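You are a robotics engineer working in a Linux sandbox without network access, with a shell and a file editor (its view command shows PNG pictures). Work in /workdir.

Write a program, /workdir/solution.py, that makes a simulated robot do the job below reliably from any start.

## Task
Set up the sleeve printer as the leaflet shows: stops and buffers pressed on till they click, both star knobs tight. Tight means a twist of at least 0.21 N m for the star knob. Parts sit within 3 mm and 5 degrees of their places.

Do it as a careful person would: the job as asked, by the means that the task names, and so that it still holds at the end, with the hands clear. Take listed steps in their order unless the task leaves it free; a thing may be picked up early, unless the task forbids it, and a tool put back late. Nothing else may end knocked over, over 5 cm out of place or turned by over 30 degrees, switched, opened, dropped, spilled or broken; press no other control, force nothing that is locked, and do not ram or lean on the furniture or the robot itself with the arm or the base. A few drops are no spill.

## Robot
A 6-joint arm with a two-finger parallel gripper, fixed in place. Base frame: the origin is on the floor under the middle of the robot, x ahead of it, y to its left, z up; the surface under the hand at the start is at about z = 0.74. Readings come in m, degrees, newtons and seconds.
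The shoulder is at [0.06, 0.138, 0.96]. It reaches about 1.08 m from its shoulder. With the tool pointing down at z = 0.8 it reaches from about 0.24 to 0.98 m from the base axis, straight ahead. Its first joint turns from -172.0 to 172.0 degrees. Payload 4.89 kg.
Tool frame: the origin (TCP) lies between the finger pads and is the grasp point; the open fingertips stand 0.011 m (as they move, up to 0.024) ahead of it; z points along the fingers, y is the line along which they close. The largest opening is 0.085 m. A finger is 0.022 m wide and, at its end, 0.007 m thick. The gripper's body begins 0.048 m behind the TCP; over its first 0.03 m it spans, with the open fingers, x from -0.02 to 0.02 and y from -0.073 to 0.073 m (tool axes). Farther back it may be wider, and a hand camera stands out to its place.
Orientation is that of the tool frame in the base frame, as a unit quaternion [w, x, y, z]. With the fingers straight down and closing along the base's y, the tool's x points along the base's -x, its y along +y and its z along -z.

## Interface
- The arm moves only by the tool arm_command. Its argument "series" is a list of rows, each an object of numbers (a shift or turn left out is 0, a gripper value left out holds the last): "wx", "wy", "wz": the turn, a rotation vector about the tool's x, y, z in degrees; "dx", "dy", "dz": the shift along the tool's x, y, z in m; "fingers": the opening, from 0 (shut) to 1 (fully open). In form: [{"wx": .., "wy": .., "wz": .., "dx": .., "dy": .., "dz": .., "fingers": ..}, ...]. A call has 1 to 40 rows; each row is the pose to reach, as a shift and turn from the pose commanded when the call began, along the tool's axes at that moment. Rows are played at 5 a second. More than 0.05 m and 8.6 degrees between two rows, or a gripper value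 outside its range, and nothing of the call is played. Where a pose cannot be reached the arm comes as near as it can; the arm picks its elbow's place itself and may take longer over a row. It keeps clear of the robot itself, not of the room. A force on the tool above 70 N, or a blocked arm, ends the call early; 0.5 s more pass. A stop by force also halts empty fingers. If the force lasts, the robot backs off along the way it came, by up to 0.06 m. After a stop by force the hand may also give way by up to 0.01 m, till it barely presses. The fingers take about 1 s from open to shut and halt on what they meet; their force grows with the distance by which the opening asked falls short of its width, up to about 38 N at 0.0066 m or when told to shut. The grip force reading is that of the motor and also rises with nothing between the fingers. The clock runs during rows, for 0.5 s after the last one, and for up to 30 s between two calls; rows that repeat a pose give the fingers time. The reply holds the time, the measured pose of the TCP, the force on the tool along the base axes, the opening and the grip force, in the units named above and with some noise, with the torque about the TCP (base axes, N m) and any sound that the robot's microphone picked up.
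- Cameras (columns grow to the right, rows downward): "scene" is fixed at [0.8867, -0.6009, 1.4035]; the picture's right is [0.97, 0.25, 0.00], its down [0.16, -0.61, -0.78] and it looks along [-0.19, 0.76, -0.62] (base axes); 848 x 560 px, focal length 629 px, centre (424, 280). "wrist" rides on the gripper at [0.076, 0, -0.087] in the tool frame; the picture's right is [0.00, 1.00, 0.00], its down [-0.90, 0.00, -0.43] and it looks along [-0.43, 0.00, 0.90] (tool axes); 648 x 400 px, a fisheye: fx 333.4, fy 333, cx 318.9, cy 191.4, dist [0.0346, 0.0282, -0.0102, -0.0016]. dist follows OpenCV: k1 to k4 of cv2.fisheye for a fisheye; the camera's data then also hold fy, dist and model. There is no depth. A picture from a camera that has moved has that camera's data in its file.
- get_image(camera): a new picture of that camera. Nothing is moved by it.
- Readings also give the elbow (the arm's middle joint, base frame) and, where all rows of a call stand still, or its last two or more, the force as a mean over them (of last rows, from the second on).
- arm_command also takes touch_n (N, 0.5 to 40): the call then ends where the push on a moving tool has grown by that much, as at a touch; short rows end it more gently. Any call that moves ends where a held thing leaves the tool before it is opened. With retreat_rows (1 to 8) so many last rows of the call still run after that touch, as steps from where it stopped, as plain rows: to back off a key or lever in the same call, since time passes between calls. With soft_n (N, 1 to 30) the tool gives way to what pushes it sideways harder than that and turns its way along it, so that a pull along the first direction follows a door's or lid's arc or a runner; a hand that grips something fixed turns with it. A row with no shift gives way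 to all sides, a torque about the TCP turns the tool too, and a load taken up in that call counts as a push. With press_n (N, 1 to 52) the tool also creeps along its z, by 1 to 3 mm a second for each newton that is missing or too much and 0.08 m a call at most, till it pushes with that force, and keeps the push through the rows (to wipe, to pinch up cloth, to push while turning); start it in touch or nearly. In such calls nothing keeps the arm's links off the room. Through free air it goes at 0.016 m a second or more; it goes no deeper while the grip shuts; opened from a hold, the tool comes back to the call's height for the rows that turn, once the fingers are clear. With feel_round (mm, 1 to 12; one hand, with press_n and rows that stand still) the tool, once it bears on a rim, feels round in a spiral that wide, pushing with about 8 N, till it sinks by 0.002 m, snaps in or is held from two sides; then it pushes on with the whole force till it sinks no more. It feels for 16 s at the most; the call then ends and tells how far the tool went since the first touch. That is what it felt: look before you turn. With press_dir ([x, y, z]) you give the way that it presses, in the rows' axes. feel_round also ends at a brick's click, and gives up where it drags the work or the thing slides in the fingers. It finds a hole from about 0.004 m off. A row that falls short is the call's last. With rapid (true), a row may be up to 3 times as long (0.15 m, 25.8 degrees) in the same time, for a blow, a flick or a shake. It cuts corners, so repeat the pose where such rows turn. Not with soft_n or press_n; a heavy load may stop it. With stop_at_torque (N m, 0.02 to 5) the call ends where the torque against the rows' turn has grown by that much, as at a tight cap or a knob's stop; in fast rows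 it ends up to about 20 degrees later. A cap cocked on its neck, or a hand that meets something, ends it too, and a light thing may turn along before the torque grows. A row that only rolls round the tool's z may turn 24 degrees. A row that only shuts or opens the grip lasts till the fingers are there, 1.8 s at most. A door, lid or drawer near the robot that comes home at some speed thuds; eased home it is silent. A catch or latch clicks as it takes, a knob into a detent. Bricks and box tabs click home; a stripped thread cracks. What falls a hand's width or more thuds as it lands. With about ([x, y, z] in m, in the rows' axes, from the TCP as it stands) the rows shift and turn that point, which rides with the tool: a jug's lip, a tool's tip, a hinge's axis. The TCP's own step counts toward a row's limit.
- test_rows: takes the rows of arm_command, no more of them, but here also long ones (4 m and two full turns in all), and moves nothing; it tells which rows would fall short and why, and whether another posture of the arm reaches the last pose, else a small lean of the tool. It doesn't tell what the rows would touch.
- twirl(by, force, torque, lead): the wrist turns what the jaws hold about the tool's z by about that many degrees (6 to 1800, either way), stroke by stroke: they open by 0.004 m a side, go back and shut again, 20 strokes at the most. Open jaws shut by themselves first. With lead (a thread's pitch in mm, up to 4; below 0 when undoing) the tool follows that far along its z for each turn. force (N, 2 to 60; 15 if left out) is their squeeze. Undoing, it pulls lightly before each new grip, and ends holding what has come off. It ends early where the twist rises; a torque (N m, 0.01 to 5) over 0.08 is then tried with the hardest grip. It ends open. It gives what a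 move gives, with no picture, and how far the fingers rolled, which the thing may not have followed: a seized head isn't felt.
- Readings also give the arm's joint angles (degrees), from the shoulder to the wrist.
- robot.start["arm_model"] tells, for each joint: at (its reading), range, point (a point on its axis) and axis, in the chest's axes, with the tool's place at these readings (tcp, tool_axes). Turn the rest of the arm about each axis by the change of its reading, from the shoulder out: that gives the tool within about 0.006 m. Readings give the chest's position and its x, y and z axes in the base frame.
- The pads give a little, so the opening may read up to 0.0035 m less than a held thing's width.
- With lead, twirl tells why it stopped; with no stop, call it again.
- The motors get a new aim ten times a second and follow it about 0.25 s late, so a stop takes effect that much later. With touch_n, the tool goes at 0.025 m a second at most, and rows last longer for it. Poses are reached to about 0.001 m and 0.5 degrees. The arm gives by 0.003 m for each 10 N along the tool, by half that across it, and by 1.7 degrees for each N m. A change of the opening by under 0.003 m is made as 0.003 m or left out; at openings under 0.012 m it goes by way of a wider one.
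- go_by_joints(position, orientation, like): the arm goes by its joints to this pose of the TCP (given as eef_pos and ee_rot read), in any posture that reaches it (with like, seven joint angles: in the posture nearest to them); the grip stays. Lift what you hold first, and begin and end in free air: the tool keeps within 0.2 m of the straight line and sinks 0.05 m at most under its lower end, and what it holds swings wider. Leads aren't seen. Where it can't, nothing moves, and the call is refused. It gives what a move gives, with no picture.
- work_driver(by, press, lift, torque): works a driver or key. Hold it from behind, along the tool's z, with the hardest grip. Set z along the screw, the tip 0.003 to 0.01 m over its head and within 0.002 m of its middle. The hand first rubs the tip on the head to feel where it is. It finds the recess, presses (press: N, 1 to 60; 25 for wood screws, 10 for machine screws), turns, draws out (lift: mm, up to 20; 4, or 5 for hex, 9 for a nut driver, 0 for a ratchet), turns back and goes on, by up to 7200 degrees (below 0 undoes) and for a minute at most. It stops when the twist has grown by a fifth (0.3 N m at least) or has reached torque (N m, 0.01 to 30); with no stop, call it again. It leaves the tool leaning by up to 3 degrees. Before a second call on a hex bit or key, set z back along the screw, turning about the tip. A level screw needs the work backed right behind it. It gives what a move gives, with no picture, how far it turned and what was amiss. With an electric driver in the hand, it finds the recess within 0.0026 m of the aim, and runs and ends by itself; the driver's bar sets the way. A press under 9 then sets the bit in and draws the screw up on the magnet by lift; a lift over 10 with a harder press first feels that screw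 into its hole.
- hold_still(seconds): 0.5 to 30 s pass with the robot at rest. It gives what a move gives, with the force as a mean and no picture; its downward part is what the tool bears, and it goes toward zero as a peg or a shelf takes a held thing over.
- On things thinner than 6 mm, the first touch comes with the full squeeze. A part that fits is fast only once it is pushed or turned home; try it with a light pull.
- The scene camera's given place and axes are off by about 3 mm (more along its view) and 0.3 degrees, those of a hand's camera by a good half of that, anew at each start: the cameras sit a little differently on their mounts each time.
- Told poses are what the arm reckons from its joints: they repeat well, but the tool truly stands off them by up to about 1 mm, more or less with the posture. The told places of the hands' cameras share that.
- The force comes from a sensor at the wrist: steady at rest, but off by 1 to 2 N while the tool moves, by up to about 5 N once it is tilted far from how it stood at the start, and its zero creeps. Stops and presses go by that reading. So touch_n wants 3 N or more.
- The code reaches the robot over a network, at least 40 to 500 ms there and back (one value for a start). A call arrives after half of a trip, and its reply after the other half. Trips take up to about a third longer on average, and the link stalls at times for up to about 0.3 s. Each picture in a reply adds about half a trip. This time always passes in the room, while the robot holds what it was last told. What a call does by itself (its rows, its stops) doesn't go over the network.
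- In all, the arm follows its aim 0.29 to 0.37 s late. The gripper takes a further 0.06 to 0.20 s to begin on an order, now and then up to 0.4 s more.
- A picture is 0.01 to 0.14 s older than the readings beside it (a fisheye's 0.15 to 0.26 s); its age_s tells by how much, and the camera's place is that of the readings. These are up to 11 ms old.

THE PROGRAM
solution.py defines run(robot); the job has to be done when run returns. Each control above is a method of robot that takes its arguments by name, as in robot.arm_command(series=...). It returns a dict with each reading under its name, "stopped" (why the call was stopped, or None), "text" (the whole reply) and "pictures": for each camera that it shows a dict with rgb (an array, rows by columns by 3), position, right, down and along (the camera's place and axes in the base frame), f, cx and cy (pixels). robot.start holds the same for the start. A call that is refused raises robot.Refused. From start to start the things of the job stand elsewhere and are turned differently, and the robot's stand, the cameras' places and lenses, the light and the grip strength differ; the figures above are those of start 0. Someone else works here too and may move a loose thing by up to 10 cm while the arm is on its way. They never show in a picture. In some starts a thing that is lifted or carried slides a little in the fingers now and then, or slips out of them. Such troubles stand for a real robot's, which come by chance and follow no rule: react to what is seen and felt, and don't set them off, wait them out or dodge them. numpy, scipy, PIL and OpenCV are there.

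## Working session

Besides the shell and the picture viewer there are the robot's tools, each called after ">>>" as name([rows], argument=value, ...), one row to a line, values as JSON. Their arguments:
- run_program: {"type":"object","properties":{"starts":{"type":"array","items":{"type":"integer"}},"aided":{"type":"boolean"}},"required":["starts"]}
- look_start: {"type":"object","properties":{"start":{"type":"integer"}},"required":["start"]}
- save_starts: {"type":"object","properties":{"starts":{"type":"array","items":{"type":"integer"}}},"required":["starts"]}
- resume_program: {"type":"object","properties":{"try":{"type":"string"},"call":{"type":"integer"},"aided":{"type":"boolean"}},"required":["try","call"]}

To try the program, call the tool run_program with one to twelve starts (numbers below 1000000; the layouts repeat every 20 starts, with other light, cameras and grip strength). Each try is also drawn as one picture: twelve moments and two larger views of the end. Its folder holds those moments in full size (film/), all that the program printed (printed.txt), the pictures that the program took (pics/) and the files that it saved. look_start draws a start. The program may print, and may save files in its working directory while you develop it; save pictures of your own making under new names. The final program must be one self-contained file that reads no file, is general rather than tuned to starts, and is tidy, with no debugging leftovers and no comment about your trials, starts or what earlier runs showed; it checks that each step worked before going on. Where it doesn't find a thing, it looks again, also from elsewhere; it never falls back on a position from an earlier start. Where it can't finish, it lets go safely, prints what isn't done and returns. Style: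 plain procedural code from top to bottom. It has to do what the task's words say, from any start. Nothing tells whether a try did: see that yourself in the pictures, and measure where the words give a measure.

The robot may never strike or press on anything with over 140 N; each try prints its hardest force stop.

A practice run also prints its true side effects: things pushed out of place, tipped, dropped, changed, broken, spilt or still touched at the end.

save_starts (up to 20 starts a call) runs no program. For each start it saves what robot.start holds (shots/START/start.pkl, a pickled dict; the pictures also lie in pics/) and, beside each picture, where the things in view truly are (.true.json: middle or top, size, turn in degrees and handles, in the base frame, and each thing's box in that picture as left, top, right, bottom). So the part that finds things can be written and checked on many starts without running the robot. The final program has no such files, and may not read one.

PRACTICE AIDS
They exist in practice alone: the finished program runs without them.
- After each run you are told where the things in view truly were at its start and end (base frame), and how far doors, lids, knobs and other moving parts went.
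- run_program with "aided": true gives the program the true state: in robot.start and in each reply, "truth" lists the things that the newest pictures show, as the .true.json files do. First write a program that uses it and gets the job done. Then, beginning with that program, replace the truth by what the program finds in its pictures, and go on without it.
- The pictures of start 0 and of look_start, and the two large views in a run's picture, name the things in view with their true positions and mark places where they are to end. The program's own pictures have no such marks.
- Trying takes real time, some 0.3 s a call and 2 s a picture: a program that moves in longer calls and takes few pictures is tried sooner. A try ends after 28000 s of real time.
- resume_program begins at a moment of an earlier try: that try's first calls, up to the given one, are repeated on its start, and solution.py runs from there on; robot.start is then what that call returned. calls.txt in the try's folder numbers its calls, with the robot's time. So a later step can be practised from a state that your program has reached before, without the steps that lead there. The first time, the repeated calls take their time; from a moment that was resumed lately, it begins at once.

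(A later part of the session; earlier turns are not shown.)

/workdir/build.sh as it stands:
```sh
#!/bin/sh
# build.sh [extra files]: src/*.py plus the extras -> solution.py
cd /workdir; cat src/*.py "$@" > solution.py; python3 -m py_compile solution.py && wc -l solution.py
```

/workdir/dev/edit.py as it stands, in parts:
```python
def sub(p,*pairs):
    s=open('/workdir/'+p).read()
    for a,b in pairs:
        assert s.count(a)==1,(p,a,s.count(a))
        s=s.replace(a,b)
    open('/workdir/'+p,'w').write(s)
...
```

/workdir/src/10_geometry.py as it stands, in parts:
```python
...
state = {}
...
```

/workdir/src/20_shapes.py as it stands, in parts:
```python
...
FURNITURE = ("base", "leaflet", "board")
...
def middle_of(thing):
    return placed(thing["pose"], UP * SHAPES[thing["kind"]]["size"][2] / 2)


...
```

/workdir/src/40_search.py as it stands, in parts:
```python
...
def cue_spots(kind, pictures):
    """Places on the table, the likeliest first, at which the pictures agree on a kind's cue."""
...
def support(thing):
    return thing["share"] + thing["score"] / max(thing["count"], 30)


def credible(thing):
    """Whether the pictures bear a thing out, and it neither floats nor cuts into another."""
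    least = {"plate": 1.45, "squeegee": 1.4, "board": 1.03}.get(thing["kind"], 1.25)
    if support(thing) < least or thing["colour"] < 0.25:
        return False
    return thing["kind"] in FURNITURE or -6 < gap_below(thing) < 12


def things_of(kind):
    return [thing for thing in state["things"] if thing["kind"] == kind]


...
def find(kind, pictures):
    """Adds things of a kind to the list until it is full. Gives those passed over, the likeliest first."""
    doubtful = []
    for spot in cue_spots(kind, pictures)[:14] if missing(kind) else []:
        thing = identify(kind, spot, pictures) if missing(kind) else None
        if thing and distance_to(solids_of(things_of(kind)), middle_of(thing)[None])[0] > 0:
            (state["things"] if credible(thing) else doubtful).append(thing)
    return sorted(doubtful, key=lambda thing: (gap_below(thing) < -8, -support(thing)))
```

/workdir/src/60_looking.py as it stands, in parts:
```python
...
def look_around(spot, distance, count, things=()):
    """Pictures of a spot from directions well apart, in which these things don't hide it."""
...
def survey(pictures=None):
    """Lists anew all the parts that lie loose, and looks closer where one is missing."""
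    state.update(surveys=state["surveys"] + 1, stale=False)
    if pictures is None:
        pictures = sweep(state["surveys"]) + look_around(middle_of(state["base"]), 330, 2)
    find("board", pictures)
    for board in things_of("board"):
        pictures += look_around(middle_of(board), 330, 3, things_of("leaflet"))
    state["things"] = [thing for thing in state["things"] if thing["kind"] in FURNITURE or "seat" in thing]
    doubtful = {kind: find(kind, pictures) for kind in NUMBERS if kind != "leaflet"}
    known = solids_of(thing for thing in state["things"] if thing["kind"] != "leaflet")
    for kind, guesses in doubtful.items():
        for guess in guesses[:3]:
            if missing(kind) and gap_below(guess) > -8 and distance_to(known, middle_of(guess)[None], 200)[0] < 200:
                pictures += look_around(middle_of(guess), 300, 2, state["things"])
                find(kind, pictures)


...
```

```bash
cd /workdir && cat dev/trace.py dev/edit.py dev/replay.py dev/env.py; nproc; free -g
```

```text
# ---- dev trace (not in the final program)
import pickle, time, traceback
np.set_printoptions(suppress=True, precision=1, linewidth=200)
NAMES = {'printer base':'base','printing bed':'bed','orange screen':'screen','clamp plate':'plate','small squeegee':'squeegee','blank sleeve pack':'pack','register stop':'stop','rubber buffer':'buffer','star knob':'knob','press parts board':'board'}
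DEV=dict(n=0,t=0,truth=[],meta=[],label='',depth=0,log=open('log.txt','w'),reply=None)
def pp(T): return f"{T[:3,3].round(1)}{turn_of(T).round(1)}"
def log(*a): print(f"{DEV['n']:4d} {DEV['t']:5.0f}",' '*DEV['depth']+' '.join(map(str,a)),file=DEV['log'],flush=True)
def snap(t): return {k:v for k,v in t.items() if k in('kind','pose','in hand','seat')}
class Proxy:
    def __init__(s,r): s.r=r; s.start=r.start; s.Refused=r.Refused
    def __getattr__(s,name):
        def call(**k):
            r=getattr(s.r,name)(**k); DEV['n']+=1; DEV['t']=r.get('t',DEV['t'])
            if name=='get_image':
                DEV['truth']=r.get('truth',[]); raw=r['pictures'][k['camera']]
                DEV['meta'].append(dict(n=DEV['n'],camera=k['camera'],label=DEV['label'],tool=state['tool'],opening=state['opening'],mount=state['mount'],grey=state['grey'],table=state['table'],lens={a:b for a,b in raw.items() if a!='rgb'},things=[snap(t) for t in state['things']],load=state['load'] and snap(state['load']),truth=DEV['truth']))
            else:
                DEV['reply']=r
                extra=[l for l in r['text'].split('\n') if not l.startswith(('t:','eef_pos','joint','elbow','chest','ee_rot','wrist_torque','width','grip_force','force','mean force','truth'))]
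                if r['stopped'] or 'heard' in r['text'] or name!='arm_command' or 'press_n' in k:
                    log('  >',name,{a:b for a,b in k.items() if a not in('series','press_dir')},'z',r['eef_pos'][2],'F',r['force'],'T',r['wrist_torque'],'w',r['width'],' | '.join(e for e in extra if not e.startswith('stops so'))[:260])
            return r
        return call
def vs_truth(part,frame=None):
    p=dict(part,pose=part['pose'] if frame is None else frame); m=middle_of(p)
    c=[t for t in DEV['truth'] if NAMES.get(t['name'])==part['kind']]
    if not c: return ''
    t=min(c,key=lambda t:norm(np.array(t['centre'])*1000-m)); a=SHAPES[part['kind']]['alike']
    dy=(np.degrees(np.arctan2(p['pose'][1,0],p['pose'][0,0]))-t['yaw']+a/2)%a-a/2
    return f"err {m-np.array(t['centre'])*1000}"+(f" yaw {dy:.1f}" if a>15 else '')+f" tilt {tilt_of(p['pose']):.1f}/{t['tilt']}"
def wrap(name,after,label=False):
    f=globals()[name]
    def g(*a,**k):
        old=DEV['label']; n0=DEV['n']; t0=time.process_time()
        if label: DEV['label']=name+' '+(a[0]['kind'] if a and isinstance(a[0],dict) else '')
        DEV['depth']+=1
        try: r=f(*a,**k)
        finally: DEV['depth']-=1; DEV['label']=old
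        s=after(r,DEV['n']-n0,*a,**k)
        if s: log(name,s,f"({time.process_time()-t0:.0f}s)" if time.process_time()-t0>6 else '')
        return r
    globals()[name]=g
def in_base(T): return pp(inv(state['base']['pose'])@T)
def _plan(r,n,part,targets):
    if not r: return 'none'
    G=r['hold']; lean=lambda F:angle_between((F@G)[:3,2],-UP)
    return f"tip {placed(G,UP*finger_reach(r['width']))} w {r['width']} open {r['opening']} lean {lean(r['source']):.0f}/{lean(r['target']):.0f} roll {roll_of(r['source']@G):.0f}/{roll_of(r['target']@G):.0f} to {placed(inv(state['base']['pose']),r['target'][:3,3])}"
wrap('calibrate',lambda r,n,b,p:f"{r:.2f} {len(p)} mount {pp(state['mount'])} base {pp(b['pose'])}")
wrap('survey',lambda r,n,*a:f"missing {[k for k in NUMBERS if missing(k)]}",True)
wrap('find_base',lambda r,n:'',True)
wrap('refitted',lambda r,n,p,v,afresh=None:(afresh is not None or not r['credible']) and f"{'' if afresh is not None else '  other '}{p['kind']} views {len(v)} ok {r['credible']} sup {support(r):.2f} share {r['share']:.2f} n {r['count']} col {r['colour']:.2f} moved {norm(middle_of(r)-middle_of(p)):.1f}")
wrap('measure',lambda r,n,p:f"{p['kind']} {r} {middle_of(p)} tilt {tilt_of(p['pose']):.1f} {vs_truth(p)}"+(' STALE' if state['stale'] else ''),True)
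wrap('plan_move',_plan)
wrap('travel',lambda r,n,g,o=None:not r and f"FAILED goal {pp(g)} at {pp(state['tool'])}")
wrap('settle_at',lambda r,n,*a,**k:(not r or n>8) and f"{r} after {n}")
wrap('reach_for',lambda r,n,p,t,o:not r and f"FAILED {pp(inv(t)@state['tool'])} {vs_truth(p)}",True)
wrap('pick',lambda r,n,p,pl:f"{r} w {state['opening']:.1f} F {DEV['reply']['force']} "+(f"off {pp(p['in hand']@pl['hold'])} first {p['first seen'][0]['share']:.2f}/{p['first seen'][0]['count']} {pp(p['first seen'][1]@inv(p['in hand']))}" if state['load'] else ''),True)
wrap('follow_slide',lambda r,n,p:f"{r:.2f} {vs_truth(p,state['tool']@p['in hand'])}",True)
wrap('let_go',lambda r,n,p,f:'')
_let=let_go
def let_go(part,frame):
    log('let_go at',pp(inv(frame)@state['tool']@part['in hand']),'F',DEV['reply']['force']); return _let(part,frame)
wrap('insert',lambda r,n,p,s:str(r)+('' if r else ' '+pp(inv(s)@state['tool']@p['in hand'])))
wrap('put_down',lambda r,n,p,s:str(r))
wrap('press_home',lambda r,n,p,s:str(r))
wrap('tighten',lambda r,n,p,s:str(r),True)
wrap('sits_on',lambda r,n,p,s,rest=0:norm(p['pose'][:3,3]-s[:3,3])<15 and f"{r} {pp(inv(s)@p['pose'])}")
wrap('install',lambda r,n,k,p:f"======== {k} done")
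_run=run
def run(robot):
    t0=time.time()
    try: _run(Proxy(robot))
    except Exception: log(traceback.format_exc()); print('CRASH',traceback.format_exc()[-300:])
    finally:
        log('end; real',round(time.time()-t0),'cpu',round(time.process_time())); pickle.dump(DEV['meta'],open('meta.pkl','wb'))
def sub(p,*pairs):
    s=open('/workdir/'+p).read()
    for a,b in pairs:
        assert s.count(a)==1,(p,a,s.count(a))
        s=s.replace(a,b)
    open('/workdir/'+p,'w').write(s)
def between(p,start,end,new):
    s=open('/workdir/'+p).read(); a=s.index(start); b=s.index(end,a+1) if end else len(s)
    open('/workdir/'+p,'w').write(s[:a]+new+s[b:])
exec(open('/workdir/dev/env.py').read())
def load_run(name):
    d=glob.glob(f'/workdir/runs/{name}')[0]; M=pickle.load(open(d+'/meta.pkl','rb')); files=sorted(f for f in glob.glob(d+'/pics/*.png') if not f.split('/')[-1].startswith('000'))
    files.sort(key=lambda f:int(f.split('/')[-1].split('_')[0]))
    assert len(files)==len(M),(len(files),len(M))
    for m,f in zip(M,files): m['file']=f
    return M
def pic(m):
    state['tool']=m['tool']; state['opening']=m['opening']
    return picture_from(dict(m['lens'],rgb=cv2.imread(m['file'])[:,:,::-1]),m['camera'])
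def enter(m):
    state.update(things=[dict(t) for t in m['things']],mount=m['mount'].copy(),table=m['table'],grey=m['grey'],chance=np.random.default_rng(0),load=None,homes={},stale=False)
    if things_of('base'): state['base']=things_of('base')[0]
def true_things(m): return from_truth(m['truth'])
import glob,pickle,sys,time
exec(''.join(open(f).read() for f in sorted(glob.glob('/workdir/src/*.py')))+open('/workdir/dev/aid.py').read())
SETS={int(f.split('start')[1].split('/')[0]):f for f in sorted(glob.glob('/workdir/runs/00[89]_start*/survey.pkl'))}
def full(p):
    state['tool']=p['tool']; state['opening']=p['opening']; return picture_from(p['lens'])
def load(s):
    D=pickle.load(open(SETS[s],'rb')); state.clear(); state.update(things=[],mount=D['mount'].copy(),table=740.,chance=np.random.default_rng(0))
    state['scene camera']=D['scenecam']
    for k in('A','cal','SB','PB'): D[k]=[full(p) for p in D[k]]
    state['tool']=pose([0,0,2000.]); D['S']=picture_from(D['scene'],'scene')
    state['grey']=grey_in(D['A'])
    return D
def draw(p,things,scale=2,edges=None):
    im=cv2.resize(p['lens']['rgb'].astype(np.uint8)[:,:,::-1],None,fx=scale,fy=scale,interpolation=cv2.INTER_CUBIC)
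    for t in things:
        E=SHAPES[t['kind']]['edges'] if edges is None else edges
        pts,_,shown,_=outline_in(p,E,t['pose'])
        if shown.any():
            shown[shown]=~hidden(p,pts[shown],[t])
            for u in pixels(p,pts[shown]): cv2.circle(im,tuple(((u+.5)*scale-.5).round().astype(int).tolist()),1,(0,0,255),-1)
    return im
def crop(im,p,c,r,scale):
    u=((pixels(p,np.array([c]))[0]+.5)*scale).astype(int)
    return np.pad(im,((2000,2000),(2000,2000),(0,0)))[u[1]+2000-r:u[1]+2000+r,u[0]+2000-r:u[0]+2000+r]
def mosaic(name,ims,cols):
    h=max(i.shape[0] for i in ims); w=max(i.shape[1] for i in ims)
    ims=[np.pad(i,((0,h-i.shape[0]),(0,w-i.shape[1]),(0,0))) for i in ims]
    while len(ims)%cols: ims.append(ims[0]*0)
    cv2.imwrite(name,np.vstack([np.hstack(ims[i:i+cols]) for i in range(0,len(ims),cols)]))
2
               total        used        free      shared  buff/cache   available
Mem:               3           0           3           0           0           3
Swap:              0           0           0
```

View /workdir/start0/pics/000_scene.png

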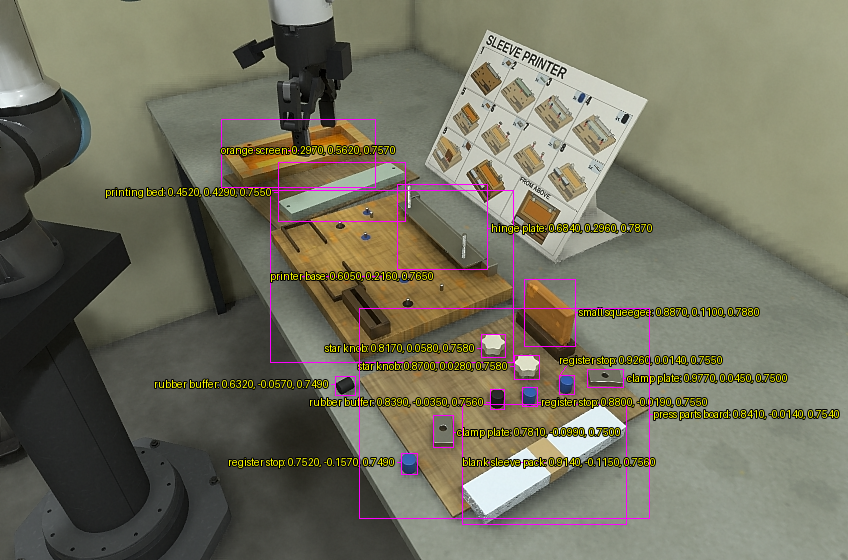

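```bash
cd /workdir && cat dev/t5.py dev/t6.py dev/t10.py dev/aid.py; ls runs; ls runs/010_start2 | head
```

```text
exec(open('/workdir/dev/env.py').read())
REF=pickle.load(open('dev/ref.pkl','rb'))
rec=[]
for s in map(int,sys.argv[2:]):
    D=load(s); find('leaflet',[D['S']])
    for k,n in list(NUMBERS.items())[1:]:
        pics=D['A'] if k=='base' else D['A']+D['cal'] if k=='board' else D['A']+D['cal']+D['PB']
        spots=cue_spots(k,pics); got=0; extra=0
        for i,sp in enumerate(spots[:14]):
            t=identify(k,sp,pics)
            if t is None: continue
            R=[dict(r,kind=k) for r in REF[s] if r['kind'].replace('parts ','')==k]; m=middle_of(t)
            r=min(R,key=lambda r:norm(middle_of(r)-m)) if R else None
            d=norm((middle_of(r)-m)[:2]) if r else 0
            dy=(np.degrees(np.arctan2(*(inv(r['pose'])@t['pose'])[[1,0],0]))+SHAPES[k]['alike']/2)%SHAPES[k]['alike']-SHAPES[k]['alike']/2 if r and r['tilt']<30 else 0
            dup=any(o['kind']==k and norm(middle_of(o)-m)<10 for o in state['things'])
            good=d<8 and abs(dy)<8 and got<n and not dup
            if not dup: rec.append(dict(t,s=s,i=i,d=d,dy=dy,good=good,gap=gap_below(t),rt=r['tilt'] if r else 0))
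            if good: state['things'].append(t); got+=1
            extra+=got==n
            if extra>3: break
        if got<n: print(s,k,'MISSING',len(spots))
pickle.dump(rec,open(sys.argv[1],'wb'))
exec(open('/workdir/dev/env.py').read())
R=pickle.load(open('v/r1.pkl','rb'))+pickle.load(open('v/r2.pkl','rb'))
for k in list(NUMBERS)[1:]:
    G=[x for x in R if x['kind']==k and x['good']]; B=[x for x in R if x['kind']==k and not x['good'] and (k in FURNITURE or -6<x['gap']<12) and x['colour']>.25]
    print(f"{k:9s} good",len(G),np.sort([support(x) for x in G])[:4],'col',np.sort([x['colour'] for x in G])[:2],'rank',max(x['i'] for x in G),'gap',np.percentile([x['gap'] for x in G],[0,100]).round(),'| bad',len(B),[(x['s'],round(float(support(x)),2),round(x['d'])) for x in sorted(B,key=support)[-4:]])
exec(open('/workdir/dev/env.py').read())
REF=pickle.load(open('dev/ref.pkl','rb'))
for s in map(int,sys.argv[2:]):
    D=load(s); t0=time.time(); pics=sum((D[k] for k in sys.argv[1].split('+')),[]); out=[]
    for k in NUMBERS:
        d=find(k,[D['S']] if k=='leaflet' else pics)
        R=[dict(r,kind=k) for r in REF[s] if r['kind'].replace('parts ','')==k]
        err=lambda t:min([norm(middle_of(r)-middle_of(t)) for r in R],default=0)
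        for t in things_of(k):
            if err(t)>4: out.append(f"{k} off {err(t):.0f}")
        if missing(k): out.append(f"{k} MISSING "+str([(round(err(t)),round(float(t['share']),2),round(float(t['score']/max(t['count'],30)),2),round(float(t['colour']),2),round(gap_below(t))) for t in d[:2]]))
    print(s,round(time.time()-t0),out)
# ---- dev helpers (not in the final program)
import pickle, time
np.set_printoptions(suppress=True, precision=2, linewidth=200)
NAMES = {'printer base':'base','printing bed':'bed','orange screen':'screen','clamp plate':'plate','small squeegee':'squeegee','blank sleeve pack':'pack','register stop':'stop','rubber buffer':'buffer','star knob':'knob','press parts board':'board'}
def from_truth(truth):
    out=[]
    for t in truth:
        if t['name'] in NAMES:
            k=NAMES[t['name']]; c=np.array(t['centre'])*1000; c[2]-=t['size'][2]*500
            out.append(dict(kind=k,pose=pose(c,UP*t['yaw']),tilt=t['tilt']))
    return out
def pp(T): return f"{T[:3,3].round(2)} {turn_of(T).round(2)}"
def brief(r):
    keep=[l for l in r['text'].split('\n') if not l.startswith(('joint','elbow','chest','ee_rot'))]
    return ' | '.join(keep)+(' STOP '+str(r['stopped']) if r['stopped'] else '')
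def goto(T,opening=None,step=45.):
    ok=follow(way_between(state['tool'],T,step),opening)
    if not ok: print('goto failed',pp(T),pp(state['tool']))
    return ok
def hop(T,opening=None,z=900,step=45.):
    a=state['tool']; a2=moved(a,UP*max(0,z-a[2,3])); b2=moved(T,UP*max(0,z-T[2,3]))
    ok=follow(way_between(a,a2,step)+way_between(a2,b2,step)+way_between(b2,T,step),opening)
    if not ok: print('hop failed',pp(T),pp(state['tool']))
def save(name,obj): pickle.dump(obj,open(name+'.pkl','wb'))
def slim(p): return {k:v for k,v in p.items() if k not in('rgb','smooth')}
def dev_calibrate(base):
    pics=[]; c=placed(base['pose'],[0,0,DECK])
    radial=np.degrees(np.arctan2(c[1],c[0]-60))+180
    for az,lean in [(-135,0),(-135,-35),(-45,20),(-45,-30),(45,20),(45,-30),(135,0),(135,-35)]:
        T=view_of(c,radial+az,260,lean); goto(T); pics.append(take_picture())
    e=calibrate(base,pics); e=calibrate(base,pics)
    print('cal',len(e),np.median(np.abs(e)),pp(state['mount']),pp(base['pose']))
    return pics
002_start0
003_start0
004_start11
005_start11
006_start2
007_start0
007_start11
008_start0
008_start1
008_start10
008_start11
008_start12
008_start14
008_start15
008_start2
008_start4
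008_start5
008_start8
008_start9
009_start16
009_start17
009_start18
009_start27
010_start11
010_start14
010_start2
011_start2
calls.txt
film
film.png
log.txt
meta.pkl
pics
printed.txt
solution.py
```

```bash
cd /workdir && python3 - <<'E'
exec(open('dev/edit.py').read())
sub('src/40_search.py',('''    least = {"plate": 1.45, "squeegee": 1.4, "board": 1.03}.get(thing["kind"], 1.25)
    if support(thing) < least or''','''    if support(thing) < 1.25 or'''),
('cue_spots(kind, pictures)[:14] if','cue_spots(kind, pictures)[:20] if'))
sub('src/60_looking.py',('''    find("board", pictures)
    for board in things_of("board"):
        pictures += look_around(middle_of(board), 330, 3, things_of("leaflet"))
    state["things"] = [thing for thing in state["things"] if thing["kind"] in FURNITURE or "seat" in thing]
''','''    state["things"] = [thing for thing in state["things"] if thing["kind"] in FURNITURE or "seat" in thing]
    for kind in ("screen", "bed", "pack", "squeegee", "board"):
        guesses = find(kind, pictures)
    for board in (things_of("board") + guesses)[:1]:
        pictures += look_around(middle_of(board), 330, 3, things_of("leaflet"))
'''))
E
./build.sh dev/trace.py
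```

```text
1432 solution.py
```

>>> run_program(starts=[2,11,14], aided=true)

```text
start 2: the program ran to its end; ended at 1952 s after 685 calls; force stops 0; side effects: none; picture: runs/012_start2/film.png
truly, at the start (base frame, m): printer base middle [0.64, 0.039, 0.765], turned -45.0 degrees; printing bed middle [0.457, 0.244, 0.755], turned 33.0 degrees; orange screen middle [0.336, 0.396, 0.757], turned -136.0 degrees; clamp plate middle [0.816, -0.152, 0.75], turned -43.0 degrees; clamp plate middle [0.874, -0.207, 0.75], turned -43.0 degrees; small squeegee middle [0.928, -0.077, 0.788], turned -43.0 degrees; blank sleeve pack middle [1.008, -0.244, 0.756], turned 18.0 degrees; register stop middle [0.744, -0.236, 0.755], turned -32.0 degrees; register stop middle [0.945, -0.162, 0.755], turned -46.0 degrees; register stop middle [0.798, -0.297, 0.755], turned 127.0 degrees; rubber buffer middle [0.796, -0.187, 0.756], turned -176.0 degrees; rubber buffer middle [0.842, -0.275, 0.756], turned 107.0 degrees; star knob middle [0.855, -0.119, 0.758], turned 92.0 degrees; star knob middle [0.891, -0.156, 0.758], turned 143.0 degrees; hinge plate middle [0.72, 0.119, 0.787], turned to -0.0 degrees (shut 0.0, open 100.0); screen board middle [0.395, 0.277, 0.743], turned -48.0 degrees
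truly, at the end (base frame, m): printer base middle [0.64, 0.039, 0.765], turned -45.0 degrees; orange screen middle [0.667, 0.066, 0.798], turned -45.0 degrees; clamp plate middle [0.647, 0.174, 0.814], turned -44.0 degrees; clamp plate middle [0.774, 0.047, 0.814], turned -45.0 degrees; small squeegee middle [0.658, -0.112, 0.809], turned -44.0 degrees; blank sleeve pack middle [0.536, 0.009, 0.777], turned -45.0 degrees; rubber buffer middle [0.534, 0.11, 0.777], turned -151.0 degrees; rubber buffer middle [0.711, -0.067, 0.777], turned 126.0 degrees; star knob middle [0.647, 0.173, 0.83], turned -179.0 degrees; star knob middle [0.774, 0.046, 0.83], turned 116.0 degrees; press parts board middle [0.886, -0.202, 0.754], turned -43.0 degrees; hinge plate middle [0.719, 0.119, 0.787], turned to -0.0 degrees (shut 0.0, open 100.0)
truly, parts that move: hinge plate turns from 0 (shut) to 100 (open) degrees: -0 at the start, -0 to -0 on the way, -0 at the end
The printer is set up.

start 11: the program ran to its end; ended at 2119 s after 842 calls; force stops 0; side effects: none; picture: runs/012_start11/film.png
truly, at the start (base frame, m): printer base middle [0.64, 0.18, 0.765], turned -45.0 degrees; printing bed middle [0.478, 0.425, 0.755], turned 40.0 degrees; orange screen middle [0.298, 0.465, 0.757], turned -145.0 degrees; clamp plate middle [0.793, -0.011, 0.75], turned 31.0 degrees; clamp plate middle [0.88, -0.068, 0.75], turned 127.0 degrees; small squeegee middle [0.923, 0.074, 0.788], turned -45.0 degrees; blank sleeve pack middle [1.02, 0.009, 0.756], turned 55.0 degrees; register stop middle [0.786, -0.203, 0.749], turned -61.0 degrees; register stop middle [0.833, -0.089, 0.755], turned 33.0 degrees; register stop middle [0.862, -0.114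, 0.755], turned 119.0 degrees; rubber buffer middle [0.673, -0.054, 0.749], turned -139.0 degrees; rubber buffer middle [0.781, -0.15, 0.756], turned -148.0 degrees; star knob middle [0.825, 0.1, 0.754], turned 48.0 degrees; star knob middle [0.88, 0.008, 0.758], turned 48.0 degrees
truly, at the end (base frame, m): printer base middle [0.64, 0.18, 0.765], turned -45.0 degrees; orange screen middle [0.668, 0.208, 0.798], turned -45.0 degrees; clamp plate middle [0.647, 0.315, 0.814], turned -45.0 degrees; clamp plate middle [0.774, 0.188, 0.814], turned 135.0 degrees; small squeegee middle [0.923, 0.074, 0.788], turned -45.0 degrees; blank sleeve pack middle [1.02, 0.009, 0.756], turned 55.0 degrees; rubber buffer middle [0.711, 0.075, 0.777], turned -151.0 degrees; rubber buffer middle [0.534, 0.251, 0.777], turned -117.0 degrees; star knob middle [0.825, 0.1, 0.754], turned 48.0 degrees; star knob middle [0.88, 0.008, 0.758], turned 48.0 degrees; hinge plate middle [0.72, 0.26, 0.787], turned to -0.0 degrees (shut 0.0, open 100.0); press parts board middle [0.877, -0.05, 0.754], turned -45.0 degrees
truly, parts that move: hinge plate turns from 0 (shut) to 100 (open) degrees: -0 at the start, -0 to -0 on the way, -0 at the end
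Stopped because no loose knob was found. Not done: knob, knob, pack, squeegee

start 14: the program ran to its end; ended at 2508 s after 851 calls; force stops 0; side effects: none; picture: runs/012_start14/film.png
truly, at the start (base frame, m): printer base middle [0.675, 0.216, 0.765], turned -45.0 degrees; printing bed middle [0.498, 0.393, 0.755], turned 51.0 degrees; orange screen middle [0.38, 0.558, 0.757], turned 21.0 degrees; clamp plate middle [0.87, 0.028, 0.75], turned 119.0 degrees; clamp plate middle [0.882, -0.061, 0.75], turned 47.0 degrees; small squeegee middle [0.958, 0.11, 0.788], turned -45.0 degrees; blank sleeve pack middle [0.938, -0.176, 0.755], turned 83.0 degrees; register stop middle [0.746, -0.063, 0.755], turned 40.0 degrees; register stop middle [0.846, -0.034, 0.755], turned 145.0 degrees; register stop middle [0.972, -0.012, 0.755], turned 141.0 degrees; rubber buffer middle [1.04, 0.05, 0.756], turned -106.0 degrees; rubber buffer middle [0.832, -0.121, 0.756], turned 172.0 degrees; star knob middle [0.874, 0.115, 0.758], turned 72.0 degrees; star knob middle [0.8, -0.05, 0.758], turned 141.0 degrees; screen board middle [0.426, 0.451, 0.743], turned -39.0 degrees; hinge plate middle [0.755, 0.296, 0.787], turned to -0.0 degrees (shut 0.0, open 100.0)
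truly, at the end (base frame, m): printer base middle [0.675, 0.216, 0.765], turned -45.0 degrees; orange screen middle [0.702, 0.242, 0.798], turned -45.0 degrees; clamp plate middle [0.682, 0.351, 0.814], turned 135.0 degrees; clamp plate middle [0.81, 0.223, 0.814], turned -45.0 degrees; small squeegee middle [0.694, 0.064, 0.809], turned -45.0 degrees; blank sleeve pack middle [0.572, 0.186, 0.777], turned 135.0 degrees; star knob middle [0.682, 0.35, 0.83], turned 58.0 degrees; star knob middle [0.81, 0.223, 0.83], turned 179.0 degrees; press parts board middle [0.912, -0.014, 0.754], turned -45.0 degrees; hinge plate middle [0.755, 0.296, 0.787], turned to -0.0 degrees (shut 0.0, open 100.0)
truly, parts that move: hinge plate turns from 0 (shut) to 100 (open) degrees: -0 at the start, -0 to -0 on the way, -0 at the end
The printer is set up.
```

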